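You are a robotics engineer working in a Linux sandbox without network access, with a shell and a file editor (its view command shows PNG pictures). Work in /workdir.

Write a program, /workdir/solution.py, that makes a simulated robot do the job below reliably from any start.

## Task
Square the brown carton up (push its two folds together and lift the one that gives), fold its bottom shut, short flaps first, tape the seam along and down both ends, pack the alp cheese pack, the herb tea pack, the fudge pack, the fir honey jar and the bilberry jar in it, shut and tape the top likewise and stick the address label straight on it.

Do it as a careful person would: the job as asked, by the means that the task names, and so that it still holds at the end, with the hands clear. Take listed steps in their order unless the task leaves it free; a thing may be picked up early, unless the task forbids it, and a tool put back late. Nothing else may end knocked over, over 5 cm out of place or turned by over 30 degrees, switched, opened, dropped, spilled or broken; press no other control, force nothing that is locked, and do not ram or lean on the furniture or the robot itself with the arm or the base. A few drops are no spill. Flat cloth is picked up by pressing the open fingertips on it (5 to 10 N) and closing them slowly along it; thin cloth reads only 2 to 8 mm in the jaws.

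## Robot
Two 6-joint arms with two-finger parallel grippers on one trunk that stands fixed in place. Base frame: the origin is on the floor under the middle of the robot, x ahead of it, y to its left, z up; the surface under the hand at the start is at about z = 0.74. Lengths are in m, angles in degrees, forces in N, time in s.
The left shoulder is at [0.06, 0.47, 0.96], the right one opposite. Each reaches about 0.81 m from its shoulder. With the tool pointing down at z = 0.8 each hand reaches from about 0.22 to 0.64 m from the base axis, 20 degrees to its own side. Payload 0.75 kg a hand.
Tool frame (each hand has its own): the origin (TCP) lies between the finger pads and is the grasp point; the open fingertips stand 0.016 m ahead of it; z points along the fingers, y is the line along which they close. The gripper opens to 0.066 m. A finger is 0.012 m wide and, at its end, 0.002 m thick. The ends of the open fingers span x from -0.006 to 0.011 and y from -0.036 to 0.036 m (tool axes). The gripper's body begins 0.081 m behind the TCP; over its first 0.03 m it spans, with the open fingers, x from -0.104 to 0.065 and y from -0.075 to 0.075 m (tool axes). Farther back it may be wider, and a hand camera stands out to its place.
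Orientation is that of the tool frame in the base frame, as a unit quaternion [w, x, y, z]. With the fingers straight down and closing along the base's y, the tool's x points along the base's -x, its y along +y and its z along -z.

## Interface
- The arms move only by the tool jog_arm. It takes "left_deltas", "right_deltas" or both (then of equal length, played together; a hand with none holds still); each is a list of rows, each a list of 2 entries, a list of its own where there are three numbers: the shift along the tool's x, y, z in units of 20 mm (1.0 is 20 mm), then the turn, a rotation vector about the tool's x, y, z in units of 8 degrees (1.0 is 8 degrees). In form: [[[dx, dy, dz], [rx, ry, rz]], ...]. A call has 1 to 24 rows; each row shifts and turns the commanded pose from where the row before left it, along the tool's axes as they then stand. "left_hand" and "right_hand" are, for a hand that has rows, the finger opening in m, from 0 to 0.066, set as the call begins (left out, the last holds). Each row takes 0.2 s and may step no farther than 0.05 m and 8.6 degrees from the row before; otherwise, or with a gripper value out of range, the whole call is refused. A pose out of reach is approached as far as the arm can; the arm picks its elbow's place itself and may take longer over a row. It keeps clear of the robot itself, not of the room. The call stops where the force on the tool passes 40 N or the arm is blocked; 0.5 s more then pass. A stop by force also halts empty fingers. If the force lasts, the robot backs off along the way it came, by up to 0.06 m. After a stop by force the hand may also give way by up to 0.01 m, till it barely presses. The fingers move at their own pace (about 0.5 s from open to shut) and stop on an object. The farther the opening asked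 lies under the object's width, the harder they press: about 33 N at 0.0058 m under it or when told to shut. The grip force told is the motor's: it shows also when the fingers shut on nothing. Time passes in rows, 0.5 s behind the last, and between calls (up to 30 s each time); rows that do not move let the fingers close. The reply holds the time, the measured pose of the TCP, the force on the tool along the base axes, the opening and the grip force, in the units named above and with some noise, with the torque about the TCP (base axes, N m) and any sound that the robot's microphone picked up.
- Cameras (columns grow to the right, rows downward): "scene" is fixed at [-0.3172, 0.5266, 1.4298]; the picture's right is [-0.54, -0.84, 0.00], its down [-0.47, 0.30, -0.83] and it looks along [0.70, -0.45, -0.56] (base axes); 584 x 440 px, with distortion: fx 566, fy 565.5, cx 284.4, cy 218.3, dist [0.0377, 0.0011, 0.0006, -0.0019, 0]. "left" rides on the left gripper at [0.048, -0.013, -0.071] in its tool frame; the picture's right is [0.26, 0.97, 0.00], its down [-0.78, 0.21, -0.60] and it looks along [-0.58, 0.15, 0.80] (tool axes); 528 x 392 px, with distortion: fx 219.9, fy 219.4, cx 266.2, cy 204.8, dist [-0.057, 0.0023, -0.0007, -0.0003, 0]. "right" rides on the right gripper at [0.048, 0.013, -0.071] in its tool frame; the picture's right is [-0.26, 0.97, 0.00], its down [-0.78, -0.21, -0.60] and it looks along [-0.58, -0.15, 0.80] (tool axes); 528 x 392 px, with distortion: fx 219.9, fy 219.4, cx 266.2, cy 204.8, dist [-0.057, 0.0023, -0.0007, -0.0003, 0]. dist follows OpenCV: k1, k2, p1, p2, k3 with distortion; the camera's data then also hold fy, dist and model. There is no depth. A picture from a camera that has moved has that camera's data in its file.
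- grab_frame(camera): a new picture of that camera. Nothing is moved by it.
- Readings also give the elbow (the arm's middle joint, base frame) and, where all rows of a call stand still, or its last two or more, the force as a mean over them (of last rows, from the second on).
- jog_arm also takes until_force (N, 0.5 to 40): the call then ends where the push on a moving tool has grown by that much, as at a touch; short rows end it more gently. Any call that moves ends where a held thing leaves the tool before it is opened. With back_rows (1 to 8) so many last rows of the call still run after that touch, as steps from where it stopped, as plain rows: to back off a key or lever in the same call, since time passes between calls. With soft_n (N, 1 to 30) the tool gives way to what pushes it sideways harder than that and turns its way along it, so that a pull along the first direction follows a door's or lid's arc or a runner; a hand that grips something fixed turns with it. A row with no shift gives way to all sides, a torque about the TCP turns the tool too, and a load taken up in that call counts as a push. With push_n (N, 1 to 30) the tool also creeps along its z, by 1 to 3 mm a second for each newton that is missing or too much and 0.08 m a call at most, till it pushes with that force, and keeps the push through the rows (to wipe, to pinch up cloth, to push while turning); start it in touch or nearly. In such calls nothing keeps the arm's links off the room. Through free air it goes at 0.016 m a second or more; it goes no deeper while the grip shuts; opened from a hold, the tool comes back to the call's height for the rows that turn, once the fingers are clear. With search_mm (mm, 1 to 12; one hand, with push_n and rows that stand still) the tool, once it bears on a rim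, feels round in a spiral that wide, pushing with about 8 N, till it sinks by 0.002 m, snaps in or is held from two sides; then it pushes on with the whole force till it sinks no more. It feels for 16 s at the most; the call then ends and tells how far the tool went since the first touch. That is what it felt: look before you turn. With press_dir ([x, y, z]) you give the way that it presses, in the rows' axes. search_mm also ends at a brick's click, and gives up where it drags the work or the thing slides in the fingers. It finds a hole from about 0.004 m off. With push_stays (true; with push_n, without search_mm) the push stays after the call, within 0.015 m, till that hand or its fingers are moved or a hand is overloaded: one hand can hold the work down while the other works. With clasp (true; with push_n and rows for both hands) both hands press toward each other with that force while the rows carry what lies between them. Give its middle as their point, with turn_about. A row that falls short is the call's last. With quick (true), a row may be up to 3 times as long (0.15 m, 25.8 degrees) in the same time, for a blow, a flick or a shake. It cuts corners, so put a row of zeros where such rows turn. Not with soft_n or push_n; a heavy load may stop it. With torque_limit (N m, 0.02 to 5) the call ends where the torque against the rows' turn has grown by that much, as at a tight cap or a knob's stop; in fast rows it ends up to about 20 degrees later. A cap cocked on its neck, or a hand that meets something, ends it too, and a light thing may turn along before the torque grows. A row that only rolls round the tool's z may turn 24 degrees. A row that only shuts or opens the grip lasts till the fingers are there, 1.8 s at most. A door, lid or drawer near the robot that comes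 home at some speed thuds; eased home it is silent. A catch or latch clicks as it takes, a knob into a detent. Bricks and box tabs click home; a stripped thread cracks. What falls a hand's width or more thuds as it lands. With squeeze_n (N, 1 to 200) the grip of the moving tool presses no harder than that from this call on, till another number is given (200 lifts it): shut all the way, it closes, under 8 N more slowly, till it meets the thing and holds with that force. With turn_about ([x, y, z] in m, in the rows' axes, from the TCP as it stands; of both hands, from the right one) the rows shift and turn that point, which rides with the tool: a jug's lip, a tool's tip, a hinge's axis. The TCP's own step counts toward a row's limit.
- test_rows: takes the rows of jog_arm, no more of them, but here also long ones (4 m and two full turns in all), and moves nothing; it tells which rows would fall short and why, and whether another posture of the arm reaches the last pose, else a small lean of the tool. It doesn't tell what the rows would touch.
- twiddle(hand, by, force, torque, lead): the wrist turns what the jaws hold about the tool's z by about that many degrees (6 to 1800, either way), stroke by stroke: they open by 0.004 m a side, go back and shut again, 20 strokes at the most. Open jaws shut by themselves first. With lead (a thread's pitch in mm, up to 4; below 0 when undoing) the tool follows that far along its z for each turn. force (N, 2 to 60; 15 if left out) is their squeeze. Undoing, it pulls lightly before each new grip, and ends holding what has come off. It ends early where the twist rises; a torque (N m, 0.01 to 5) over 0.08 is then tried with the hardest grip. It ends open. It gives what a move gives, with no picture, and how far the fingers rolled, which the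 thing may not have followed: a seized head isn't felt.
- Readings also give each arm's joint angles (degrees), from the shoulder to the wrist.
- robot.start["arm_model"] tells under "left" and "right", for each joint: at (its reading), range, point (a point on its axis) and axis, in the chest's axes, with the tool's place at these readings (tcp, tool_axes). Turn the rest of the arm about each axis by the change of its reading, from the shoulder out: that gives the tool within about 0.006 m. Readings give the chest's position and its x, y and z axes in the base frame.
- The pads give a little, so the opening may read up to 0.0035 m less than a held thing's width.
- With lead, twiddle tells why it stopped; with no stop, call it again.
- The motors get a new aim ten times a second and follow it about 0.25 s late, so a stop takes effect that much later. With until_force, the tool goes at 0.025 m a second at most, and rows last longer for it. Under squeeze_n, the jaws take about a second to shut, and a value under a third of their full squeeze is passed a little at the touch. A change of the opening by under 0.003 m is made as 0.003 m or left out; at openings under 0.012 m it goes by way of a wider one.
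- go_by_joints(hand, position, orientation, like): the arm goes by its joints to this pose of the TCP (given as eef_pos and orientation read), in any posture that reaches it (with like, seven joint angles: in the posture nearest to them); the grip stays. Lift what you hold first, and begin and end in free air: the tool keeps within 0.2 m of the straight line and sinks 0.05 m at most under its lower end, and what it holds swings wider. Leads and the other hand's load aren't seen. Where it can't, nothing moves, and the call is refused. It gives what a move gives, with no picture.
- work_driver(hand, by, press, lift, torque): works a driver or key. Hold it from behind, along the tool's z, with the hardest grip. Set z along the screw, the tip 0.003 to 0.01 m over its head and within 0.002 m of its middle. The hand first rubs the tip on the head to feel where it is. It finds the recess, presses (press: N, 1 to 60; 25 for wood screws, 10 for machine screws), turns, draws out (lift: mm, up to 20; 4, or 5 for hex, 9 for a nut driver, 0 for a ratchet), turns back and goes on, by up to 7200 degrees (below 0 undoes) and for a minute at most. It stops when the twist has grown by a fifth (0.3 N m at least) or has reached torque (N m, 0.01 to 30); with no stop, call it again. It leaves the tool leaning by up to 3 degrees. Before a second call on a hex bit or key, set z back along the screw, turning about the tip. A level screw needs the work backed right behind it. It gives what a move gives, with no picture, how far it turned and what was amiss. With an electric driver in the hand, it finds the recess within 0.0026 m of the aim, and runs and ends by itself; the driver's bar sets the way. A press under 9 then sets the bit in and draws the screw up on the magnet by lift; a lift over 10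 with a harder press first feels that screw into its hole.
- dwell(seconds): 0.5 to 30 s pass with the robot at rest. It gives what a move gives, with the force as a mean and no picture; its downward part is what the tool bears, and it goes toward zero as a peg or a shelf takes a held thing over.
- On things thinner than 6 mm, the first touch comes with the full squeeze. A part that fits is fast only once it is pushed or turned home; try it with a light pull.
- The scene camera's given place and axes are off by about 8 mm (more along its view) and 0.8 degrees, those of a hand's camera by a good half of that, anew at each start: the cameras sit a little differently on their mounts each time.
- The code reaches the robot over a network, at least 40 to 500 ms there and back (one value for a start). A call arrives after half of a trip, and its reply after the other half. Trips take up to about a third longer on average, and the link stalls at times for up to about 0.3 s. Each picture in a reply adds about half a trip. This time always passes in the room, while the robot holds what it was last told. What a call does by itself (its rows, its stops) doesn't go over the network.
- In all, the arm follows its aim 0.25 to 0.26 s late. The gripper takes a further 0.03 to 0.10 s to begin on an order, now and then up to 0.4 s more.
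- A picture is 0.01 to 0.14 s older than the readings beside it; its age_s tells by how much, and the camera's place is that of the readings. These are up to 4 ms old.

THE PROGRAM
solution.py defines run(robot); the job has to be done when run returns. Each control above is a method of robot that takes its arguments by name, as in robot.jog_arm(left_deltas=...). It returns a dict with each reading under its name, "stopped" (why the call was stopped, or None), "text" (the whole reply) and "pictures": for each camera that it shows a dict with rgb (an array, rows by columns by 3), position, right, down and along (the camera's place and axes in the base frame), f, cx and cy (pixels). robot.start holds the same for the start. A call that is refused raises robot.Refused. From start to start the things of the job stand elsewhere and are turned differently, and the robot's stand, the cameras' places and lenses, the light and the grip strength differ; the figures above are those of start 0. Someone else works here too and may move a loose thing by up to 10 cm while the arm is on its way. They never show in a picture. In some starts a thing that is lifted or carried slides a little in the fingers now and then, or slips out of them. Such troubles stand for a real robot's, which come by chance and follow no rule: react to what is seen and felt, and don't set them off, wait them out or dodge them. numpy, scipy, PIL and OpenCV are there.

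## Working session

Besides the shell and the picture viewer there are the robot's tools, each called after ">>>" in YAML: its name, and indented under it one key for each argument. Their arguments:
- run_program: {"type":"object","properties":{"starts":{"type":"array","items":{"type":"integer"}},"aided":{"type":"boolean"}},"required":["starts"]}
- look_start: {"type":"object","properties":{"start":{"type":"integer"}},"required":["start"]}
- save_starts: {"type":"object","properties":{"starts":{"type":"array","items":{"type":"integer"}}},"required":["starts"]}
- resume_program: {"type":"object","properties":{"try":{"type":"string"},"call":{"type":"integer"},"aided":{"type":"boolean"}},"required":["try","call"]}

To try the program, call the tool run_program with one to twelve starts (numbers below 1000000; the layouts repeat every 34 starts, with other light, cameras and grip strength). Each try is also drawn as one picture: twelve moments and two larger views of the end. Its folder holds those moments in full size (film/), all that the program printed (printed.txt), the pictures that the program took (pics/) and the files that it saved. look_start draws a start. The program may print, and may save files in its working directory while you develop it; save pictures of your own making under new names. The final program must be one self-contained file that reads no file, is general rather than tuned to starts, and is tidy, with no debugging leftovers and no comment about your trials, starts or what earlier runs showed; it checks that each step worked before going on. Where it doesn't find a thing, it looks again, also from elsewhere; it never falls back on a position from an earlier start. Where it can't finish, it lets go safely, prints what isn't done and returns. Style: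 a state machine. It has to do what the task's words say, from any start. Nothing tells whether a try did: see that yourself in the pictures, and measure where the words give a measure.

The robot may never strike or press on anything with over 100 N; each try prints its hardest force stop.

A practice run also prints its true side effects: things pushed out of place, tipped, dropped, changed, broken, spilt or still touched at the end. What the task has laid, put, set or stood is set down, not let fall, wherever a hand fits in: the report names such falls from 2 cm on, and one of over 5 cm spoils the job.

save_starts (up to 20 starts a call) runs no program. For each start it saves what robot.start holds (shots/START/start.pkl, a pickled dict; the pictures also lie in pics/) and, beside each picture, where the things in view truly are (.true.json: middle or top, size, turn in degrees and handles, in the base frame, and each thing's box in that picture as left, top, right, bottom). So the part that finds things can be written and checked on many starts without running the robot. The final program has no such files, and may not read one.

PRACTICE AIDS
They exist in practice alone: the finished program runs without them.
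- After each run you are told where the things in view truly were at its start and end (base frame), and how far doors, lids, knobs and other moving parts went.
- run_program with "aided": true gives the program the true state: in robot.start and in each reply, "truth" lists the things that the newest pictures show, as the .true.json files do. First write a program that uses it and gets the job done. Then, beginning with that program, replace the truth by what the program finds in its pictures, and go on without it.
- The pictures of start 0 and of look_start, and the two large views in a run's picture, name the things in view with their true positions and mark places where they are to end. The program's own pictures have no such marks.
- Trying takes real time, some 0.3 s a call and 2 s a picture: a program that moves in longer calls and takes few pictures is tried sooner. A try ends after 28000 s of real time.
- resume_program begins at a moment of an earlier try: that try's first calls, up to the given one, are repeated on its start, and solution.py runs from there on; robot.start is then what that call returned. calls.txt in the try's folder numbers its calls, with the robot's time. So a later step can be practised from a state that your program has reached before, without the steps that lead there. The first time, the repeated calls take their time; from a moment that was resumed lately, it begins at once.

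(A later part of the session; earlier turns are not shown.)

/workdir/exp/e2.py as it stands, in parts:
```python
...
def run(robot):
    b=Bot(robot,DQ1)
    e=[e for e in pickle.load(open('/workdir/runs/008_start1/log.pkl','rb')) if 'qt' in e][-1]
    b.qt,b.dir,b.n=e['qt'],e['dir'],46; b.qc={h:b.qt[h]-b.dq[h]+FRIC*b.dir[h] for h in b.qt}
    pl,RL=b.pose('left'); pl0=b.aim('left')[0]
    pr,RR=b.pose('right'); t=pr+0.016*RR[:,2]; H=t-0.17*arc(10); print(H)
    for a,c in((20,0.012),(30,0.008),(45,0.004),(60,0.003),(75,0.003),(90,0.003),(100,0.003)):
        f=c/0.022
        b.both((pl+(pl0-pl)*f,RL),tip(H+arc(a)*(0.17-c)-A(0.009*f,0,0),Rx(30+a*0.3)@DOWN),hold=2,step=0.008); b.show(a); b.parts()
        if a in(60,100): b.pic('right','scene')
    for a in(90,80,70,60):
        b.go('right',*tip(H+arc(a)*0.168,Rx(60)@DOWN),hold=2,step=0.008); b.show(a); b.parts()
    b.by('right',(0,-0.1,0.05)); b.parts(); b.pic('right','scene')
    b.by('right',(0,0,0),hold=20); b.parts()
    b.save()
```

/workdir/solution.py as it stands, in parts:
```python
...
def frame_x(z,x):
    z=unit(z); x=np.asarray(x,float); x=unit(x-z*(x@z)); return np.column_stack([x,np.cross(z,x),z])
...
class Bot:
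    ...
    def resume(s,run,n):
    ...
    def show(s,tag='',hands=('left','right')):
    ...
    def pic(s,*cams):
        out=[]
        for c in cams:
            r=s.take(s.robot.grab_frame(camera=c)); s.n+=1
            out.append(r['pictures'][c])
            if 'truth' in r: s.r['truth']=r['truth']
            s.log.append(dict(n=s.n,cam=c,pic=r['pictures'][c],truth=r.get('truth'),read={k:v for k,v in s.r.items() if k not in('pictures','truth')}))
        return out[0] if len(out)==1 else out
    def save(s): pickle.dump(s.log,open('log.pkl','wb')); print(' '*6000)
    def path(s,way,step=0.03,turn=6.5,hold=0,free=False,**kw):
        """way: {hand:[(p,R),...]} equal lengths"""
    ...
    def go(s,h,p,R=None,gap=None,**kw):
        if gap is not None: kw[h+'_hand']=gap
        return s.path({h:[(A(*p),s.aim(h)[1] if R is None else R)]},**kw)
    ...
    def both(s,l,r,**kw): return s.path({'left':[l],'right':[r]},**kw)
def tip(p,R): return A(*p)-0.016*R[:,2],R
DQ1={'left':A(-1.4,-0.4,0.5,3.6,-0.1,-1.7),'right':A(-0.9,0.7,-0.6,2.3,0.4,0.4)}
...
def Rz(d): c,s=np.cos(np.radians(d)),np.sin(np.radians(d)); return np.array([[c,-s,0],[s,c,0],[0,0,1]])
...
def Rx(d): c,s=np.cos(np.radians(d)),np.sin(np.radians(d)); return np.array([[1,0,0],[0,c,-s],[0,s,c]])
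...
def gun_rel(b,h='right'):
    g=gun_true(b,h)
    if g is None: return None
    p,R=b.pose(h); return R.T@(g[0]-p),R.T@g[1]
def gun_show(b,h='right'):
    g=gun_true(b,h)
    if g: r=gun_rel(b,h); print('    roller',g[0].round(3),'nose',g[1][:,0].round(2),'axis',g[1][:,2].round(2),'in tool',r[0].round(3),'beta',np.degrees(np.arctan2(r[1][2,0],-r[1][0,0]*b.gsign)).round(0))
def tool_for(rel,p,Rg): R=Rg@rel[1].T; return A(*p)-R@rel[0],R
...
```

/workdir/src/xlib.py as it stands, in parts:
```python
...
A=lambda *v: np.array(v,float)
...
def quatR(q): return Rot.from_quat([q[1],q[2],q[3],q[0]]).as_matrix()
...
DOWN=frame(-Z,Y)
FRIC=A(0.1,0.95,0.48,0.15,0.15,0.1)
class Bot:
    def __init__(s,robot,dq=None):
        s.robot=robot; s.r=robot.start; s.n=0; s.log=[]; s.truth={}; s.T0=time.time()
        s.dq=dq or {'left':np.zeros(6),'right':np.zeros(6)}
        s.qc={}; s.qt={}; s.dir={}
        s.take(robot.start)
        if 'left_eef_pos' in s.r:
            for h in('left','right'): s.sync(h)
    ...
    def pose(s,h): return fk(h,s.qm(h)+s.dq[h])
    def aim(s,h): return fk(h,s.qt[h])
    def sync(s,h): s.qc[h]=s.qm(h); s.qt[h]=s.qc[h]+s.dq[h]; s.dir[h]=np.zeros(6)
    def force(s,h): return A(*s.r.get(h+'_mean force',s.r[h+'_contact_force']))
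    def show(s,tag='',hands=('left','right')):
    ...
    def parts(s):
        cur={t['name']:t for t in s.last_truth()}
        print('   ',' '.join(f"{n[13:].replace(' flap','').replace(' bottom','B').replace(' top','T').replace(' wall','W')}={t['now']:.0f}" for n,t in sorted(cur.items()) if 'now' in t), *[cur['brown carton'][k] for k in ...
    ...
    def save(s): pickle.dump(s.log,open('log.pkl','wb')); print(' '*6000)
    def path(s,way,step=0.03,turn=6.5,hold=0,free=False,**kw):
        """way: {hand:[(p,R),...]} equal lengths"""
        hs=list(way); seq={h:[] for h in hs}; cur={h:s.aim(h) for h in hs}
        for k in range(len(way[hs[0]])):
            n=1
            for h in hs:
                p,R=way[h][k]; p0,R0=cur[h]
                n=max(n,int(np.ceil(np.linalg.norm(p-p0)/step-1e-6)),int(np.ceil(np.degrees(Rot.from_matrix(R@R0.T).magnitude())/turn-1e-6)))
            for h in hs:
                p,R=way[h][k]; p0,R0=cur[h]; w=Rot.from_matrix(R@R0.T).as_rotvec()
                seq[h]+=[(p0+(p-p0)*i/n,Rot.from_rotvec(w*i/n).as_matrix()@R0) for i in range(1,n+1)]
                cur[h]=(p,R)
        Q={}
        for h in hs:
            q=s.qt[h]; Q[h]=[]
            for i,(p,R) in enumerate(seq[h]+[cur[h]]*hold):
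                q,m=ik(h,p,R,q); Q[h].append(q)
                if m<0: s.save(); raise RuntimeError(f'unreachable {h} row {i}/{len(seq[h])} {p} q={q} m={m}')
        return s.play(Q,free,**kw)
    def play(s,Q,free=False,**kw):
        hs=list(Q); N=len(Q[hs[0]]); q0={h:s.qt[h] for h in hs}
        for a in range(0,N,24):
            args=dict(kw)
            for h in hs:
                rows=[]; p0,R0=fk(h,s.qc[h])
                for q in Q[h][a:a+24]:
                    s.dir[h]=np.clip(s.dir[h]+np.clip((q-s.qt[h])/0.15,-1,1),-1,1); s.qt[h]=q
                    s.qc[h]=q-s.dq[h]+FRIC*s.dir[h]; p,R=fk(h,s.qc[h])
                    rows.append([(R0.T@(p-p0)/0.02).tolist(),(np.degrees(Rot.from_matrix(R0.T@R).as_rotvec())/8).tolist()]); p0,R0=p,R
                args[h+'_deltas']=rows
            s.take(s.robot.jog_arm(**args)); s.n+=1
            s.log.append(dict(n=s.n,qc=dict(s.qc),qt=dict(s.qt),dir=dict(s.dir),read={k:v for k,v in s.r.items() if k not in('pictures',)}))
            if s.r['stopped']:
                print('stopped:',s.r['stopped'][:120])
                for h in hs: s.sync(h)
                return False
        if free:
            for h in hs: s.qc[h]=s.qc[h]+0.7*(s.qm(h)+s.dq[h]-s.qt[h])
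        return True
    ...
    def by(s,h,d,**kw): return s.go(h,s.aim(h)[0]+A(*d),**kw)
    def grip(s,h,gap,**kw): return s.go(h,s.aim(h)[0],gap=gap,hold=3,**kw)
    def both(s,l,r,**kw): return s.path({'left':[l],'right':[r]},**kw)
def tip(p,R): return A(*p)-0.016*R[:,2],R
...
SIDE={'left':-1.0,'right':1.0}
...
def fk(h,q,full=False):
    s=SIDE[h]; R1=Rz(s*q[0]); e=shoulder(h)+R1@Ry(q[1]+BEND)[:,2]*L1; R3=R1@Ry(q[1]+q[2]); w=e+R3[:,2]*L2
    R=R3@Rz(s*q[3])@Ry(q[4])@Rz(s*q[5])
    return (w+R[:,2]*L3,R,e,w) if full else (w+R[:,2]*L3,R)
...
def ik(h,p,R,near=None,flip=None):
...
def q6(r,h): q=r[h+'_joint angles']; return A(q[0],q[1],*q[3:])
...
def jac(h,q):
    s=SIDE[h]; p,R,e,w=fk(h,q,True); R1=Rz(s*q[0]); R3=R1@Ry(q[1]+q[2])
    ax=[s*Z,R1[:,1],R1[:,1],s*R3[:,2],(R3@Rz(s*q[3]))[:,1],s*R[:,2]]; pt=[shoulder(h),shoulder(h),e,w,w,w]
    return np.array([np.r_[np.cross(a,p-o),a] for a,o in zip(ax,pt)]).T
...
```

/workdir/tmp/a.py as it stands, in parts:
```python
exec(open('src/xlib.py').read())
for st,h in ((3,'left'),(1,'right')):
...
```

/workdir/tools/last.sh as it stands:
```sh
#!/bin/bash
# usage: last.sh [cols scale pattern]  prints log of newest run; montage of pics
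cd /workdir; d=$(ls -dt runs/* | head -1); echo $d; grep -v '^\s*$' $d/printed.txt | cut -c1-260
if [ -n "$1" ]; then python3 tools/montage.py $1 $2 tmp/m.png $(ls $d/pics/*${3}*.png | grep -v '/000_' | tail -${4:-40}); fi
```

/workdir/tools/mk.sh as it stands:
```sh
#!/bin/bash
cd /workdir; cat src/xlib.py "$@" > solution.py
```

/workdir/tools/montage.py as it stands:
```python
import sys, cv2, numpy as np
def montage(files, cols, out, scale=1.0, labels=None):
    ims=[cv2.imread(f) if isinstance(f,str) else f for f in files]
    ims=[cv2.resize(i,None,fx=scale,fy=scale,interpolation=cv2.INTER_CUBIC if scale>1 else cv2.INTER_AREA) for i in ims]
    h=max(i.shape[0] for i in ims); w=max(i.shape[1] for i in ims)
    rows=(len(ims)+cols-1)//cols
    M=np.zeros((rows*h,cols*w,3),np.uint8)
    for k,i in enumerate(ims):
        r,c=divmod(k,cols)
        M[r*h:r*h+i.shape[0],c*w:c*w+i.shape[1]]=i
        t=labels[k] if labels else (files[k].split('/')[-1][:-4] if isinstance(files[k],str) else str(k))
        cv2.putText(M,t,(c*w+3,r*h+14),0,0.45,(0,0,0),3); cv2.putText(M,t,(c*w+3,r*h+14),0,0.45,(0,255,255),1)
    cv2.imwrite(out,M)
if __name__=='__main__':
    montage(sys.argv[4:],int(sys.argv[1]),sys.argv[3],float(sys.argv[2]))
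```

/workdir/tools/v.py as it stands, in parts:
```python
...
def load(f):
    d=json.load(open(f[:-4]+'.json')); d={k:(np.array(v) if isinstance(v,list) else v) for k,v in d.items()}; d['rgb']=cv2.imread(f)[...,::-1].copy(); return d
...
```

```bash
cd /workdir; cat > exp/e6.py <<'E'
def GR(lean,yaw=0): return Rz(yaw)@Rx(lean)@np.column_stack([-Z,Y,X])   # lean>0: handle toward -y (leading)
def run(robot):
    b=Bot(robot,DQ1).resume('011_start1',12); b.gsign=1
    b.pic('right','scene'); rel=gun_rel(b)
    RL=Rx(-30)@frame_x(-Z,Y)
    b.both(tip((0.40,0.14,0.80),RL),tool_for(rel,(0.39,-0.2,0.83),GR(15)),hold=2,free=True,step=0.02); b.pic('right'); gun_show(b); rel=gun_rel(b)
    b.go('left',*tip((0.40,0.14,0.746),RL),hold=1)
    def trial(lean,yaw,x,z,y0,y1):
        G=GR(lean,yaw)
        b.go('right',*tool_for(rel,(x,y0,0.80),G),hold=1,step=0.02)
        b.go('right',*tool_for(rel,(x,y0,z),G),hold=4,step=0.008); b.show(lean,['right']); gun_show(b)
        b.go('right',*tool_for(rel,(x,y1,z),G),hold=2,step=0.006); b.show(lean,['right']); gun_show(b)
        b.go('right',*tool_for(rel,(x,y1,0.80),G),hold=2,step=0.008); b.show(lean,['right']); b.pic('left')
    trial(15,0,0.40,0.750,-0.06,-0.12)
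    trial(45,0,0.40,0.757,-0.06,-0.12)
    trial(15,0,0.40,0.757,-0.12,-0.06)
    b.path({'right':[tool_for(rel,(0.38,-0.2,0.83),GR(l,y)) for l,y in((10,0),(0,60),(0,120),(-20,180))]},hold=1)
    trial(-20,180,0.41,0.757,-0.14,-0.08)
    trial(-38,180,0.41,0.757,-0.14,-0.08)
    b.save()
E
cat > tools/dry.py <<'E'
"""dry run of solution.py against a perfect kinematic robot, with readings from a logged run"""
import sys,pickle,runpy,numpy as np,os
from scipy.spatial.transform import Rotation as Rot
run,n=sys.argv[1],int(sys.argv[2])
os.chdir('/workdir/tmp'); G=runpy.run_path('/workdir/solution.py')
L=[e for e in pickle.load(open(f'/workdir/runs/{run}/log.pkl','rb')) if e['n']<=n]
truth={}
for e in L:
    for t in (e.get('truth') or e['read'].get('truth') or []): truth[t['name']]=t
class R:
    def __init__(s):
        s.start=dict(L[-1]['read']); s.start['truth']=list(truth.values()); s.r=dict(s.start); s.rows=0; s.calls=0
    def jog_arm(s,**k):
        r=dict(s.r); r['stopped']=None; s.calls+=1
        for h in('left','right'):
            p=np.array(r[h+'_eef_pos']); M=G['quatR'](r[h+'_orientation']); q=G['q6'](r,h)
            for d,w in k.get(h+'_deltas',[]):
                assert np.linalg.norm(d)*.02<=0.05 and np.linalg.norm(w)*8<=8.6,(d,w)
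                p=p+M@np.array(d)*.02; M=M@Rot.from_rotvec(np.radians(np.array(w)*8)).as_matrix(); q=G['ik'](h,p,M,q)[0]
            r[h+'_eef_pos']=p; r[h+'_orientation']=G['Rquat'](M); r[h+'_joint angles']=G['q7'](q)
        s.rows+=len(k.get('left_deltas') or k.get('right_deltas')); s.r=r; return r
    def grab_frame(s,camera): return {'pictures':{camera:None}}
B=G['Bot']; 
if len(sys.argv)>3:
    rel=(np.array([-0.108,-0.034,0.181]),np.column_stack([[-0.5,0,0.866],[0,1,0],np.cross([-0.5,0,0.866],[0,1,0])]))
    G['run'].__globals__['gun_rel']=lambda b,h='right':rel
B.show=B.parts=B.save=lambda *a,**k:None; G['run'].__globals__['gun_show']=lambda *a:None
r=R(); G['run'](r); print('dry ok: calls',r.calls,'secs',r.rows*.2+r.calls*.8)
E
tools/mk.sh exp/e6.py; python3 tools/dry.py 011_start1 12 g 2>&1 | tail -3
```

```text
    if m<0: s.save(); raise RuntimeError(f'unreachable {h} row {i}/{len(seq[h])} {p} q={q} m={m}')
                      ^^^^^^^^^^^^^^^^^^^^^^^^^^^^^^^^^^^^^^^^^^^^^^^^^^^^^^^^^^^^^^^^^^^^^^^^^^^^
RuntimeError: unreachable right row 3/6 [ 0.413  -0.259   0.9589] q=[  25.2212   -6.5556  128.5855   35.9179   20.1527 -175.7861] m=-0.7860767121100594
```

```bash
cd /workdir; python3 - <<'E'
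s=open('exp/e6.py').read()
s=s.replace("def trial(lean,yaw,x,z,y0,y1):\n        G=GR(lean,yaw)","def trial(lean,yaw,x,z,y0,d):\n        G=GR(lean,yaw); x1,y1,_=A(x,y0,0)+Rz(yaw)@A(0,-d,0)")
s=s.replace("(x,y1,","(x1,y1,")
s=s.replace("0.750,-0.06,-0.12","0.750,-0.06,0.06").replace("0.757,-0.06,-0.12","0.757,-0.06,0.06").replace("0.757,-0.12,-0.06","0.757,-0.12,-0.06")
s=s.replace("((10,0),(0,60),(0,120),(-20,180))","((10,0),(0,60),(-10,125))").replace("trial(-20,180,0.41,0.757,-0.14,-0.08)","trial(-20,125,0.38,0.757,-0.15,0.05)").replace("trial(-38,180,0.41,0.757,-0.14,-0.08)","trial(-38,125,0.38,0.757,-0.15,0.05)")
open('exp/e6.py','w').write(s)
E
tools/mk.sh exp/e6.py; python3 tools/dry.py 011_start1 12 g 2>&1 | tail -1
```

```text
dry ok: calls 24 secs 65.80000000000001
```

>>> resume_program:
  try: "011_start1"
  call: 12
  aided: true

```text
start 1: the program ran to its end; ended at 89 s after 32 calls; force stops 0; side effects: w carton left is still touched; w carton left bottom is still touched; w tape gun is still touched; picture: runs/014_start1/film.png
truly, at the start (base frame, m): brown carton middle [0.418, 0.085, 0.742], turned -90.0 degrees; alp cheese pack middle [0.353, 0.302, 0.761], turned 19.0 degrees; brown carton inside top [0.368, 0.085, 0.828], turned -90.0 degrees; herb tea pack middle [0.52, 0.42, 0.762], turned -135.0 degrees; fudge pack middle [0.486, 0.273, 0.756], turned 155.0 degrees; fir honey jar middle [0.382, 0.494, 0.764], turned -117.0 degrees; bilberry jar middle [0.268, 0.436, 0.764], turned 41.0 degrees; address label middle [0.393, -0.45, 0.815], turned -90.0 degrees; brown carton back bottom flap middle [0.319, -0.085, 0.752], turned to 0.0 degrees (shut 90.0, open 0.0); brown carton back wall middle [0.418,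 -0.085, 0.752], turned to 178.0 degrees (shut 90.0, open 0.0); brown carton front bottom flap middle [0.319, 0.085, 0.742], turned to 0.0 degrees (shut 90.0, open 0.0); brown carton left bottom flap middle [0.323, 0.12, 0.749], turned to 0.0 degrees (shut 90.0, open 0.0); brown carton left wall middle [0.418, 0.12, 0.749], turned to 2.0 degrees (shut 90.0, open 0.0); brown carton back top flap middle [0.517, -0.085, 0.752], turned to 0.0 degrees (shut 90.0, open 0.0); brown carton front top flap middle [0.517, 0.085, 0.742], turned to 0.0 degrees (shut 90.0, open 0.0); brown carton left top flap middle [0.513, 0.12, 0.749], turned to 0.0 degrees (shut 90.0, open 0.0)
truly, at the end (base frame, m): brown carton middle [0.424, 0.079, 0.742], turned -90.0 degrees; alp cheese pack middle [0.353, 0.302, 0.761], turned 19.0 degrees; brown carton inside top [0.374, 0.079, 0.828], turned -90.0 degrees; herb tea pack middle [0.52, 0.42, 0.762], turned -135.0 degrees; fudge pack middle [0.486, 0.273, 0.756], turned 155.0 degrees; fir honey jar middle [0.382, 0.494, 0.764], turned -117.0 degrees; bilberry jar middle [0.268, 0.436, 0.764], turned 41.0 degrees; address label middle [0.393, -0.45, 0.815], turned -90.0 degrees; brown carton left wall middle [0.424, 0.115, 0.749], turned to 2.0 degrees (shut 90.0, open 0.0); brown carton left bottom flap middle [0.329, 0.115, 0.748], turned to 0.2 degrees (shut 90.0, open 0.0); red tape gun middle [0.316, -0.193, 0.876], turned 36.0 degrees; brown carton front bottom flap middle [0.325, 0.079, 0.742], turned to 0.0 degrees (shut 90.0, open 0.0); brown carton left top flap middle [0.519, 0.115, 0.749], turned to 0.0 degrees (shut 90.0, open 0.0); brown carton front top flap middle [0.523, 0.079, 0.742], turned to 0.0 degrees (shut 90.0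, open 0.0); brown carton right bottom flap middle [0.329, -0.126, 0.745], turned to -0.1 degrees (shut 90.0, open 0.0); brown carton back wall middle [0.424, -0.09, 0.752], turned to 178.0 degrees (shut 90.0, open 0.0)
truly, parts that move: brown carton back bottom flap turns from 90 (shut) to 0 (open) degrees: 0 at the start, 0 to 0.5 on the way, 0.4 at the end; brown carton back wall turns from 90 (shut) to 0 (open) degrees: 178 at the start, 178 to 178 on the way, 178 at the end; brown carton front bottom flap turns from 90 (shut) to 0 (open) degrees: 0 at the start, 0 to 0 on the way, 0 at the end; brown carton left bottom flap turns from 90 (shut) to 0 (open) degrees: 0 at the start, 0 to 0.3 on the way, 0.2 at the end; brown carton left wall turns from 90 (shut) to 0 (open) degrees: 2 at the start, 2 to 2 on the way, 2 at the end; brown carton back top flap turns from 90 (shut) to 0 (open) degrees: 0 at the start, 0 to 0 on the way, 0 at the end; brown carton front top flap turns from 90 (shut) to 0 (open) degrees: 0 at the start, 0 to 0 on the way, 0 at the end; brown carton left top flap turns from 90 (shut) to 0 (open) degrees: 0 at the start, 0 to 0 on the way, 0 at the end
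```

```bash
cd /workdir; tools/last.sh 3 1 left
```

```text
runs/014_start1
    roller [ 0.388 -0.206  0.826] nose [-0.01  0.25 -0.97] axis [ 1.   -0.01 -0.02] in tool [-0.108 -0.032  0.182] beta 60.0
[19] 15 |r p=[0.395 -0.077 0.976] e=[-3 3 13] [1 -1 -0] F=[7 4 11] g=0.0218
    roller [ 0.401 -0.056  0.766] nose [ 0.01  0.26 -0.97] axis [ 1.   -0.    0.01] in tool [-0.108 -0.034  0.179] beta 60.0
[20] 15 |r p=[0.393 -0.133 0.976] e=[-4 7 13] [2 -1 1] F=[6 6 9] g=0.0218
    roller [ 0.4   -0.105  0.766] nose [ 0.01  0.3  -0.96] axis [1.   0.01 0.02] in tool [-0.108 -0.031  0.18 ] beta 60.0
[21] 15 |r p=[0.396 -0.14 1.021] e=[-1 0 8] [-0 -1 -0] F=[-7 -4 -7] g=0.0218
[24] 45 |r p=[0.396 -0.18 0.936] e=[-1 4 5] [1 -1 0] F=[1 -1 4] g=0.0218
    roller [ 0.397 -0.053  0.765] nose [-0.01  0.72 -0.7 ] axis [1.   0.01 0.  ] in tool [-0.106 -0.031  0.183] beta 61.0
[25] 45 |r p=[0.396 -0.239 0.935] e=[-1 5 3] [1 -0 0] F=[5 2 0] g=0.0218
    roller [ 0.397 -0.108  0.766] nose [-0.01  0.73 -0.69] axis [1.   0.01 0.  ] in tool [-0.106 -0.029  0.182] beta 60.0
[26] 45 |r p=[0.397 -0.244 0.968] e=[-0 0 -6] [-0 1 0] F=[-1 -0 -7] g=0.0218
[29] 15 |r p=[0.396 -0.137 0.977] e=[-1 3 7] [1 0 0] F=[5 2 15] g=0.0218
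    roller [ 0.399 -0.117  0.766] nose [ 0.    0.26 -0.97] axis [1. 0. 0.] in tool [-0.108 -0.033  0.18 ] beta 60.0
[30] 15 |r p=[0.398 -0.079 0.976] e=[0 1 7] [0 -0 -0] F=[-7 -7 2] g=0.0218
    roller [ 0.401 -0.058  0.766] nose [ 0.    0.26 -0.97] axis [1. 0. 0.] in tool [-0.107 -0.032  0.18 ] beta 60.0
[31] 15 |r p=[0.399 -0.079 1.009] e=[2 1 -4] [-1 0 0] F=[-6 -5 -6] g=0.0218
[36] -20 |r p=[0.296 -0.213 0.948] e=[1 -0 5] [1 -1 -1] F=[-0 0 4] g=0.0218
    roller [ 0.39  -0.145  0.764] nose [ 0.33  0.23 -0.92] axis [-0.57  0.82 -0.  ] in tool [-0.11  -0.037  0.184] beta 60.0
[37] -20 |r p=[0.335 -0.182 0.947] e=[-0 2 4] [1 -1 -0] F=[-3 -4 -0] g=0.022
    roller [ 0.429 -0.113  0.764] nose [ 0.33  0.23 -0.92] axis [-0.57  0.82 -0.  ] in tool [-0.11  -0.038  0.182] beta 60.0
[38] -20 |r p=[0.333 -0.184 0.983] e=[-3 0 -3] [-0 0 0] F=[-0 -0 -7] g=0.0218
[41] -38 |r p=[0.254 -0.241 0.907] e=[2 1 6] [0 -2 0] F=[-1 1 7] g=0.0218
    roller [ 0.388 -0.142  0.767] nose [ 0.54  0.38 -0.76] axis [-0.58  0.81 -0.  ] in tool [-0.112 -0.036  0.183] beta 60.0
[42] -38 |r p=[0.295 -0.212 0.907] e=[2 2 6] [1 -1 0] F=[-3 -4 4] g=0.0218
    roller [ 0.428 -0.114  0.766] nose [ 0.53  0.37 -0.76] axis [-0.58  0.82 -0.  ] in tool [-0.111 -0.035  0.183] beta 60.0
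[43] -38 |r p=[0.292 -0.216 0.943] e=[-1 -2 -1] [-0 0 0] F=[0 -0 -8] g=0.0218
```

View /workdir/tmp/m.png

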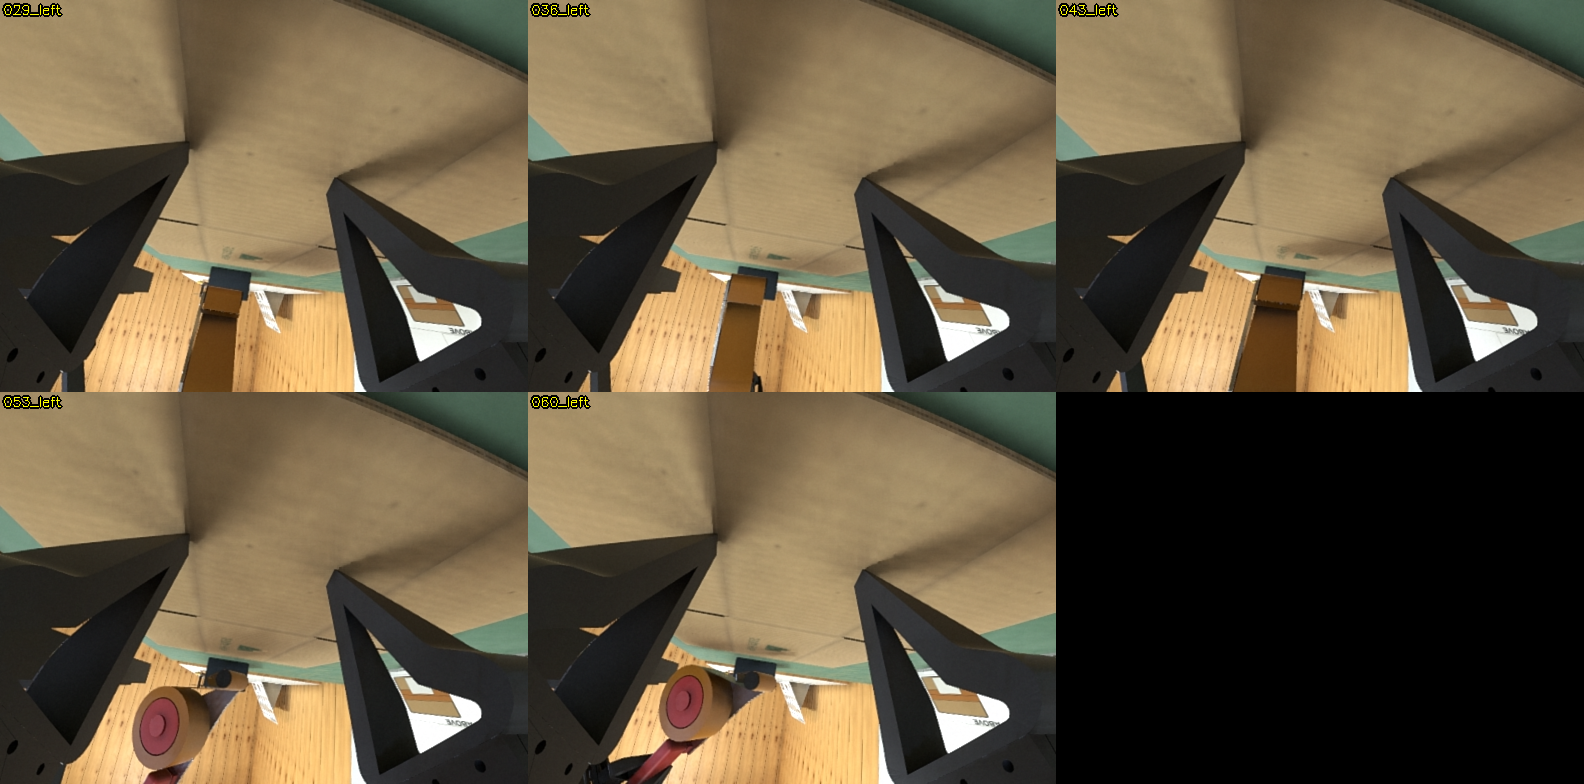

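```bash
cd /workdir; cat > tmp/g.py <<'E'
exec(open('src/xlib.py').read())
for run in('008_start1','009_start1'):
  L=pickle.load(open(f'runs/{run}/log.pkl','rb')); print(run)
  for e in L:
    if 'qc' not in e: continue
    r=e['read']; T={t['name']:t for t in r.get('truth',[])}; o=''
    for h in('left','right'):
        q=ik(h,A(*r[h+'_eef_pos']),quatR(r[h+'_orientation']),q6(r,h))[0]+DQ1[h]; p,R=fk(h,q); t=p+0.016*R[:,2]; pa,Ra=fk(h,e['qt'][h]); ta=pa+0.016*Ra[:,2]
        o+=f" |{(t[1:]*1000).round(0)} aim{(ta[1:]*1000).round(0)} t{np.degrees(np.arcsin(R[1,2])):.0f} F{A(*r[h+'_contact_force'])[1:].round(0)}"
    c=T.get('brown carton',{}); w=T.get('brown carton left wall',{})
    if fk('left',e['qt']['left'])[0][2]<0.775: print(e['n'],' '.join(o.split()).replace('. ',' ').replace('.]',']'),c.get('centre',[0]*3)[1:],c.get('tilt'),w.get('now'))
E
python3 tmp/g.py; grep -n "def run" -A40 runs/008_start1/solution.py
```

```text
008_start1
009_start1
2 |[213 747] aim[215 740] t-33 F[ 5 17] |[-216 744] aim[-215 746] t30 F[-2 2] [0.085, 0.742] 0 2.0
3 |[206 747] aim[184 740] t-32 F[0 4] |[-204 741] aim[-184 746] t29 F[-2 6] [0.085, 0.742] 0 2.0
6 |[207 745] aim[184 739] t-31 F[1 4] |[-202 763] aim[-180 774] t32 F[-1 -0] [0.085, 0.748] 3 2.0
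9 |[208 745] aim[193 740] t-31 F[22 26] |[-199 787] aim[-183 798] t35 F[-20 -1] [0.086, 0.756] 7 2.0
10 |[208 746] aim[196 739] t-32 F[ 2 11] |[-196 807] aim[-175 825] t36 F[-0 0] [0.088, 0.761] 9 2.0
11 |[214 745] aim[200 739] t-31 F[23 19] |[-180 850] aim[-152 861] t41 F[-35 8] [0.096, 0.774] 16 2.1
12 |[216 745] aim[200 740] t-31 F[2 6] |[-176 863] aim[-119 888] t42 F[-0 0] [0.099, 0.777] 17 2.1
15 |[222 745] aim[200 740] t-31 F[3 5] |[-165 877] aim[-78 905] t45 F[-0 -0] [0.108, 0.781] 19 2.1
16 |[227 746] aim[200 740] t-31 F[0 1] |[-156 888] aim[-35 911] t47 F[-1 0] [0.114, 0.785] 21 2.1
17 |[216 744] aim[200 740] t-32 F[1 3] |[-33 937] aim[ -6 908] t61 F[ 2 -1] [0.122, 0.819] 41 2.0
20 |[218 744] aim[216 744] t-32 F[5 7] |[-44 919] aim[-35 912] t61 F[-13 12] [0.119, 0.815] 38 2.0
21 |[217 745] aim[216 744] t-32 F[0 3] |[-67 902] aim[-64 909] t59 F[ 2 -4] [0.113, 0.807] 33 2.0
22 |[216 746] aim[216 744] t-32 F[1 2] |[-96 896] aim[-92 901] t59 F[ 2 -3] [0.109, 0.802] 30 2.0
23 |[216 746] aim[216 744] t-32 F[0 3] |[-122 887] aim[-119 889] t60 F[ 2 -2] [0.106, 0.795] 27 2.0
24 |[216 746] aim[216 744] t-32 F[0 0] |[-220 936] aim[-219 939] t60 F[ 2 -2] [0.095, 0.742] 0 2.0
27 |[216 746] aim[216 744] t-32 F[0 2] |[-222 936] aim[-219 939] t60 F[ 0 -2] [0.095, 0.742] 0 2.0
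153:def run(robot):
154-    b=Bot(robot,DQ1)
155-    for k,(tl,tr,zl,zr) in enumerate([(32,0,0.7395,0.741),(32,12,0.7395,0.741),(0,0,0.7395,0.741),(32,30,0.7395,0.746)]):
156-        c=b.truth['brown carton']; yc=c['centre'][1]-0.085
157-        RL=Rx(-tl)@DOWN; RR=Rx(tr)@DOWN; xl=0.41; xr=0.39
158-        b.both(tip((xl,yc+0.215,0.81),RL),tip((xr,yc-0.215,0.81),RR),left_hand=0.0,right_hand=0.0,hold=1,free=True)
159-        b.both(tip((xl,yc+0.215,zl),RL),tip((xr,yc-0.215,zr),RR),hold=2,step=0.015); b.show((tl,tr)); 
160-        b.both(tip((xl,yc+0.193,zl),RL),tip((xr,yc-0.193,zr),RR),hold=2,step=0.005); b.show('in'); 
161-        b.both(tip((xl,yc+0.184,zl),RL),tip((xr,yc-0.184,zr),RR),hold=2,step=0.005); b.show('in'); b.pic('scene'); b.parts()
162-        for z in(0.012,0.03):
163-            b.go('right',*tip((xr,yc-0.182,zr+z),RR),hold=2,step=0.005); b.show(z); b.parts()
164-        b.pic('right','left')
165-        if b.truth['brown carton left wall']['now']>3: break
166-        b.go('right',*tip((xr,yc-0.19,zr+0.003),RR),step=0.005)
167-        b.both(tip((xl,yc+0.215,0.745),RL),tip((xr,yc-0.215,0.745),RR),step=0.01)
168-        b.both(tip((xl,yc+0.215,0.81),RL),tip((xr,yc-0.215,0.81),RR),free=True); b.pic('scene')
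169-    b.save()
```

```bash
cd /workdir; grep -v '^\s*$' runs/008_start1/printed.txt | cut -c1-200 | sed 's/g=0.0[0-9]*//g; s/back. *=[-0-9]* //g' | tail -22; echo;  grep -v '^\s*$' runs/010_start1/printed.txt | cut -c1-220 | sed 's/g=0.0[0-9]*//g' | grep -v '^    ' | head -14;  grep -v '^\s*$' runs/010_start1/printed.txt | grep -o 'leftW=[0-9]*' | tr '\n' ' '
```

```text
[17] in |l p=[0.422 0.219 0.755] e=[12 21 2] [1 -1 2] F=[-6 26 12]  |r p=[0.396 -0.204 0.756] e=[6 -23 -0] [-2 1 -1] F=[-11 -28 15] 
    frontB=0 leftB=0 leftT=0 leftW=2 [0.43, 0.089, 0.742] -91.0 0
[19] 0.012 |l p=[0.423 0.219 0.755] e=[13 20 2] [1 -1 2] F=[-5 24 10]  |r p=[0.394 -0.204 0.757] e=[4 -25 -11] [-2 1 -1] F=[-2 -21 -3] 
    frontB=0 leftB=0 leftT=0 leftW=2 [0.43, 0.089, 0.742] -91.0 0
[20] 0.03 |l p=[0.423 0.219 0.755] e=[13 20 2] [1 -1 2] F=[-4 25 10]  |r p=[0.394 -0.203 0.778] e=[4 -24 -9] [-2 1 -1] F=[-2 -21 -2] 
    frontB=0 leftB=0 leftT=0 leftW=2 [0.431, 0.089, 0.748] -91.0 3
[28] (0, 0) |l p=[0.41 0.234 0.758] e=[0 1 3] [0 -0 0] F=[-1 2 8]  |r p=[0.389 -0.197 0.758] e=[-1 -0 1] [-0 -0 -0] F=[1 1 1] 
[29] in |l p=[0.416 0.227 0.756] e=[6 16 1] [1 -0 1] F=[-5 18 8]  |r p=[0.393 -0.19 0.757] e=[3 -15 0] [-1 1 -0] F=[-9 -19 10] 
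[30] in |l p=[0.419 0.227 0.756] e=[9 25 1] [2 0 1] F=[-7 26 12]  |r p=[0.396 -0.189 0.757] e=[6 -23 0] [-2 1 -0] F=[-11 -28 16] 
    frontB=0 leftB=0 leftT=0 leftW=2 rightB=0 [0.438, 0.104, 0.742] -89.0 0
[32] 0.012 |l p=[0.419 0.227 0.756] e=[9 25 1] [2 0 1] F=[-6 25 12]  |r p=[0.396 -0.189 0.759] e=[6 -25 -10] [-3 1 -1] F=[-2 -21 -3] 
    frontB=0 leftB=0 leftT=0 leftW=2 rightB=0 [0.438, 0.104, 0.742] -89.0 0
[33] 0.03 |l p=[0.42 0.227 0.756] e=[10 25 1] [2 0 1] F=[-4 25 11]  |r p=[0.395 -0.189 0.774] e=[5 -25 -13] [-3 1 -1] F=[-2 -20 -2] 
    frontB=0 leftB=0 leftT=0 leftW=2 rightB=0 [0.438, 0.104, 0.747] -89.0 2
[41] (32, 30) |l p=[0.412 0.241 0.757] e=[2 -0 4] [-0 0 1] F=[-3 0 4]  |r p=[0.388 -0.206 0.759] e=[-2 -1 -0] [-0 0 0] F=[-3 -1 2] 
[42] in |l p=[0.417 0.232 0.755] e=[7 13 2] [0 -0 1] F=[-6 17 9]  |r p=[0.395 -0.195 0.759] e=[5 -12 -1] [-1 -0 -0] F=[-7 -17 7] 
[43] in |l p=[0.421 0.232 0.755] e=[11 22 2] [0 -0 2] F=[-7 27 16]  |r p=[0.399 -0.194 0.759] e=[9 -20 -1] [-1 -0 -1] F=[-9 -29 13] 
    frontB=0 leftB=0 leftT=0 leftW=2 [0.44, 0.103, 0.742] -90.0 0
[45] 0.012 |l p=[0.421 0.232 0.755] e=[11 21 2] [1 -1 1] F=[-8 28 18]  |r p=[0.398 -0.194 0.761] e=[8 -22 -11] [-2 0 -1] F=[-1 -24 -3] 
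    frontB=0 leftB=0 leftT=0 leftW=2 [0.439, 0.103, 0.742] -90.0 0
[46] 0.03 |l p=[0.421 0.232 0.755] e=[11 21 2] [1 -1 1] F=[-6 27 16]  |r p=[0.4 -0.192 0.783] e=[10 -20 -7] [-1 -0 -1] F=[-0 -22 -1] 
    frontB=0 leftB=0 leftT=0 leftW=10 [0.44, 0.103, 0.742] -89.0 0

[ 0.4003 -0.0171  0.7389]
[47] 20 |l p=[0.42 0.233 0.755] e=[5 13 1] [0 -0 1] F=[4 11 3]  |r p=[0.401 -0.187 0.802] e=[5 -12 -4] [-1 -1 -1] F=[4 -12 -1] 
[48] 30 |l p=[0.419 0.233 0.755] e=[2 9 1] [0 -0 0] F=[-0 8 -2]  |r p=[0.402 -0.177 0.829] e=[5 -10 -4] [-1 -0 -1] F=[-1 -9 -3] 
[49] 45 |l p=[0.42 0.234 0.757] e=[1 6 3] [-0 -0 -0] F=[-2 5 -2]  |r p=[0.401 -0.151 0.868] e=[2 -6 -0] [-0 -0 -1] F=[-1 -5 -2] 
[50] 60 |l p=[0.422 0.234 0.758] e=[2 5 4] [-0 -0 -0] F=[-2 4 -2]  |r p=[0.401 -0.116 0.897] e=[2 -3 3] [-0 -1 -0] F=[-1 -4 -1] 
[53] 75 |l p=[0.423 0.234 0.759] e=[3 5 4] [-0 -0 -0] F=[-2 5 -2]  |r p=[0.402 -0.076 0.914] e=[3 -3 4] [0 -0 -0] F=[-3 -6 5] 
[54] 90 |l p=[0.426 0.237 0.759] e=[6 8 5] [-0 0 1] F=[0 8 -1]  |r p=[0.404 -0.036 0.917] e=[5 -5 3] [0 -0 -1] F=[-3 -10 6] 
[55] 100 |l p=[0.426 0.237 0.759] e=[6 8 5] [-0 -0 1] F=[1 10 -2]  |r p=[0.407 -0.012 0.905] e=[8 -10 -7] [-1 -0 -1] F=[-5 -14 1] 
[58] 90 |l p=[0.423 0.232 0.76 ] e=[3 2 5] [-0 -0 0] F=[0 1 -2]  |r p=[0.401 -0.033 0.912] e=[0 -2 -3] [-0 0 -0] F=[4 3 -1] 
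[59] 80 |l p=[0.423 0.23 0.76 ] e=[3 1 6] [-0 -0 -0] F=[0 0 -1]  |r p=[0.4 -0.059 0.917] e=[-0 1 4] [0 -0 -0] F=[4 3 2] 
[60] 70 |l p=[0.423 0.23 0.761] e=[3 1 6] [-0 -0 -0] F=[0 -0 -1]  |r p=[0.399 -0.084 0.919] e=[-1 4 14] [1 -1 -0] F=[2 3 6] 
[61] 60 |l p=[0.423 0.23 0.761] e=[4 1 6] [-0 -0 -0] F=[1 0 -1]  |r p=[0.402 -0.111 0.917] e=[2 4 24] [2 -1 -0] F=[0 0 13] 
leftW=17 leftW=27 leftW=44 leftW=60 leftW=76 leftW=99 leftW=129 leftW=110 leftW=99 leftW=91 leftW=82 leftW=68 leftW=68 
```

```bash
cd /workdir; cat > tmp/g.py <<'E'
exec(open('src/xlib.py').read())
D=[]
for run in('009_start1','010_start1','012_start1','014_start1'):
  L=pickle.load(open(f'runs/{run}/log.pkl','rb'))
  for e in L:
    if 'qc' not in e or e['read']['stopped']: continue
    r=e['read']
    for h in('left','right'):
        q=ik(h,A(*r[h+'_eef_pos']),quatR(r[h+'_orientation']),q6(r,h))[0]
        w=np.r_[r[h+'_contact_force'],r[h+'_moment']]
        D.append(np.r_[np.radians(q-e['qc'][h]),jac(h,q).T@w,int(run[:3])])
D=np.array(D); D=D[np.abs(D[:,:6]).max(1)<0.1]
for sel in (D[:,12]<11,D[:,12]>=11):
  for j in range(6):
    x,y=D[sel,j],D[sel,6+j]; ok=np.ones(len(x),bool)
    for it in range(4):
        k=np.polyfit(x[ok],y[ok],1); res=y-np.polyval(k,x); ok=np.abs(res)<2.5*1.48*np.median(np.abs(res))+1e-3
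    print(j,k.round(2),'res',np.std(res[ok]).round(2),ok.sum(),len(x),'range',np.degrees([x.min(),x.max()]).round(1))
E
python3 tmp/g.py
```

```text
0 [158.15   0.12] res 0.77 46 46 range [-3.6  0.5]
1 [105.36  -0.63] res 1.22 46 46 range [-2.   1.9]
2 [151.82  -0.18] res 1.02 46 46 range [-0.7  1.4]
3 [70.06  0.08] res 0.41 46 46 range [-2.4  1. ]
4 [45.16 -0.27] res 0.53 46 46 range [-1.2  0.9]
5 [ 5.92 -0.01] res 0.07 43 46 range [-1.2  1.8]
0 [-23.26   0.13] res 0.41 73 76 range [-0.5  0.7]
1 [132.03  -1.15] res 1.41 65 76 range [-1.9  2.6]
2 [162.94  -0.35] res 0.65 69 76 range [-5.6  1.1]
3 [30.33  0.27] res 0.42 75 76 range [-1.2  1.3]
4 [43.61  0.36] res 0.92 76 76 range [-0.5  2.5]
5 [4.5  0.02] res 0.08 76 76 range [-0.9  1.8]
```

```bash
cd /workdir; python3 - <<'E'
s=open('src/xlib.py').read()
s=s.replace("FRIC=A(0.1,0.95,0.48,0.15,0.15,0.1)","FRIC=A(0.1,0.95,0.48,0.15,0.15,0.1)\nKJ=A(160,170,150,70,45,6)")
s=s.replace("s.qc={}; s.qt={}; s.dir={}\n","s.qc={}; s.qt={}; s.dir={}; s.f={h:np.zeros(3) for h in SIDE}; s.at={h:A(0,0,0.016) for h in SIDE}\n")
s=s.replace("last=e\n","last=e; s.f=dict(e.get('f',s.f))\n")
s=s.replace("s.dir[h]=np.zeros(6)\n","s.dir[h]=np.zeros(6); s.f[h]=np.zeros(3)\n")
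s=s.replace("def path(s,way,step=0.03,turn=6.5,hold=0,free=False,**kw):","def path(s,way,step=0.03,turn=6.5,hold=0,free=False,F=None,rows=1,**kw):")
s=s.replace("        for k in range(len(way[hs[0]])):\n            n=1","        for k in range(len(way[hs[0]])):\n            n=rows")
s=s.replace("        return s.play(Q,free,**kw)\n    def play(s,Q,free=False,**kw):","        return s.play(Q,free,F=F,ramp=len(Q[hs[0]])-hold,**kw)\n    def play(s,Q,free=False,F=None,ramp=1,**kw):")
s=s.replace("N=len(Q[hs[0]]); q0={h:s.qt[h] for h in hs}","N=len(Q[hs[0]]); f0=dict(s.f); f1={**s.f,**{h:A(*v) for h,v in (F or {}).items()}}")
s=s.replace("for q in Q[h][a:a+24]:","for i,q in enumerate(Q[h][a:a+24],a+1):\n                    s.f[h]=f0[h]+(f1[h]-f0[h])*min(1,i/ramp); give=np.degrees(jac(h,q).T@np.r_[s.f[h],np.cross(fk(h,q)[1]@s.at[h],s.f[h])]/KJ)")
s=s.replace("s.qc[h]=q-s.dq[h]+FRIC*s.dir[h];","s.qc[h]=q-s.dq[h]+FRIC*s.dir[h]+give;")
s=s.replace("dir=dict(s.dir),read","dir=dict(s.dir),f=dict(s.f),read")
s=s.replace("    def both(","    def tipat(s,h): p,R=s.pose(h); return p+0.016*R[:,2]\n    def stay(s,**kw): return s.both(s.aim('left'),s.aim('right'),**kw)\n    def now(s,n): return s.truth['brown carton '+n]['now']\n    def both(")
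open('src/xlib.py','w').write(s)
E
cat > exp/e7.py <<'E'
def run(robot):
    b=Bot(robot,DQ1)
    RL=Rx(-34)@DOWN; RR=Rx(30)@DOWN
    for k,dz in enumerate([0.0075,0.006,0.009,0.0045,0.0105]):
        c=b.truth['brown carton']['centre']; yc=c[1]-0.085; xl=0.418; xr=0.39
        b.both(tip((xl,yc+0.215,0.79),RL),tip((xr,yc-0.215,0.79),RR),left_hand=0.0,right_hand=0.0,hold=1,free=True)
        b.both(tip((xl,yc+0.215,0.737),RL),tip((xr,yc-0.215,0.737),RR),hold=2,step=0.01); zl,zr=b.tipat('left')[2],b.tipat('right')[2]; b.show('table')
        b.both(tip((xl,yc+0.215,zl),RL),tip((xr,yc-0.215,zr+dz),RR),hold=2,step=0.003)
        for i in range(2):
            e=b.tipat('right')[2]-zr-dz
            if abs(e)>0.0005: b.by('right',(0,0,-e),hold=2)
        za=b.aim('right')[0][2]+0.016*RR[2,2]
        b.both(tip((xl,yc+0.205,zl),RL),tip((xr,yc-0.205,za),RR),hold=2,rows=4,F={'left':(0,-9,0),'right':(0,9,0)}); b.show('in'); b.pic('scene')
        print('heights',(b.tipat('left')[2]-zl).round(4),(b.tipat('right')[2]-zr).round(4))
        b.go('right',*tip((xr,yc-0.204,za+0.025),RR),hold=1,step=0.006); b.show('up'); o=''
        for f in(12,16,20,24,28,32):
            ok=b.stay(rows=2,hold=2,F={'left':(0,-f,0),'right':(0,f,0)})
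            o+=f" {b.force('left')[1]:.0f}/{-b.force('right')[1]:.0f}:{b.now('left wall')}"
            if b.now('left wall')>3 or not ok: break
        b.show('end'); print('   RESULT',dz,o)
        b.stay(rows=3,F={'left':(0,-4,0),'right':(0,4,0)})
        b.go('right',*tip((xr,yc-0.205,za),RR),step=0.006)
        b.both(tip((xl,yc+0.215,0.745),RL),tip((xr,yc-0.215,0.748),RR),rows=2,F={'left':(0,0,0),'right':(0,0,0)})
        b.both(tip((xl,yc+0.215,0.79),RL),tip((xr,yc-0.215,0.79),RR),free=True); b.pic('scene'); b.parts()
    b.save()
E
tools/mk.sh exp/e7.py; python3 tools/dry.py 011_start1 2 2>&1 | tail -1
```

```text
dry ok: calls 85 secs 139.2
```

>>> run_program:
  starts: [1]
  aided: true

```text
start 1: the program ran to its end; ended at 136 s after 88 calls; force stops 0; side effects: none; picture: runs/015_start1/film.png
truly, at the start (base frame, m): brown carton middle [0.418, 0.085, 0.742], turned -90.0 degrees; alp cheese pack middle [0.353, 0.302, 0.761], turned 19.0 degrees; brown carton inside top [0.368, 0.085, 0.828], turned -90.0 degrees; herb tea pack middle [0.52, 0.42, 0.762], turned -135.0 degrees; fudge pack middle [0.486, 0.273, 0.756], turned 155.0 degrees; fir honey jar middle [0.382, 0.494, 0.764], turned -117.0 degrees; bilberry jar middle [0.268, 0.436, 0.764], turned 41.0 degrees; address label middle [0.393, -0.45, 0.815], turned -90.0 degrees; brown carton back bottom flap middle [0.319, -0.085, 0.752], turned to 0.0 degrees (shut 90.0, open 0.0); brown carton back wall middle [0.418, -0.085, 0.752], turned to 178.0 degrees (shut 90.0, open 0.0); brown carton front bottom flap middle [0.319, 0.085, 0.742], turned to 0.0 degrees (shut 90.0, open 0.0); brown carton left bottom flap middle [0.323, 0.12, 0.749], turned to 0.0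 degrees (shut 90.0, open 0.0); brown carton left wall middle [0.418, 0.12, 0.749], turned to 2.0 degrees (shut 90.0, open 0.0); brown carton back top flap middle [0.517, -0.085, 0.752], turned to 0.0 degrees (shut 90.0, open 0.0); brown carton front top flap middle [0.517, 0.085, 0.742], turned to 0.0 degrees (shut 90.0, open 0.0); brown carton left top flap middle [0.513, 0.12, 0.749], turned to 0.0 degrees (shut 90.0, open 0.0)
truly, at the end (base frame, m): brown carton middle [0.419, 0.07, 0.742], turned -89.0 degrees; alp cheese pack middle [0.348, 0.299, 0.761], turned 14.0 degrees; brown carton inside top [0.37, 0.069, 0.828], turned -89.0 degrees; herb tea pack middle [0.52, 0.42, 0.762], turned -135.0 degrees; fudge pack middle [0.486, 0.273, 0.756], turned 155.0 degrees; fir honey jar middle [0.382, 0.494, 0.764], turned -117.0 degrees; bilberry jar middle [0.268, 0.436, 0.764], turned 41.0 degrees; address label middle [0.393, -0.45, 0.815], turned -90.0 degrees; red tape gun middle [0.435, -0.303, 0.769], turned 0.0 degrees; brown carton left wall middle [0.418, 0.106, 0.749], turned to 2.0 degrees (shut 90.0, open 0.0); brown carton right wall middle [0.424, -0.135, 0.745], turned to 2.0 degrees (shut 90.0, open 0.0); brown carton right bottom flap middle [0.329, -0.137, 0.745], turned to 0.0 degrees (shut 90.0, open 0.0); brown carton back wall middle [0.423, -0.099, 0.752], turned to 178.0 degrees (shut 90.0, open 0.0); brown carton left top flap middle [0.513, 0.108, 0.749], turned to 0.0 degrees (shut 90.0, open 0.0); brown carton left bottom flap middle [0.324, 0.103, 0.749], turned to 0.0 degrees (shut 90.0, open 0.0); brown carton back bottom flap middle [0.324, -0.102, 0.752], turned to 0.0 degrees (shut 90.0, open 0.0)
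truly, parts that move: brown carton back bottom flap turns from 90 (shut) to 0 (open) degrees: 0 at the start, 0 to 0 on the way, 0 at the end; brown carton back wall turns from 90 (shut) to 0 (open) degrees: 178 at the start, 169.7 to 178 on the way, 178 at the end; brown carton front bottom flap turns from 90 (shut) to 0 (open) degrees: 0 at the start, 0 to 0 on the way, 0 at the end; brown carton left bottom flap turns from 90 (shut) to 0 (open) degrees: 0 at the start, 0 to 0 on the way, 0 at the end; brown carton left wall turns from 90 (shut) to 0 (open) degrees: 2 at the start, 2 to 10.3 on the way, 2 at the end; brown carton back top flap turns from 90 (shut) to 0 (open) degrees: 0 at the start, 0 to 0 on the way, 0 at the end; brown carton front top flap turns from 90 (shut) to 0 (open) degrees: 0 at the start, 0 to 0 on the way, 0 at the end; brown carton left top flap turns from 90 (shut) to 0 (open) degrees: 0 at the start, 0 to 0 on the way, 0 at the end
```

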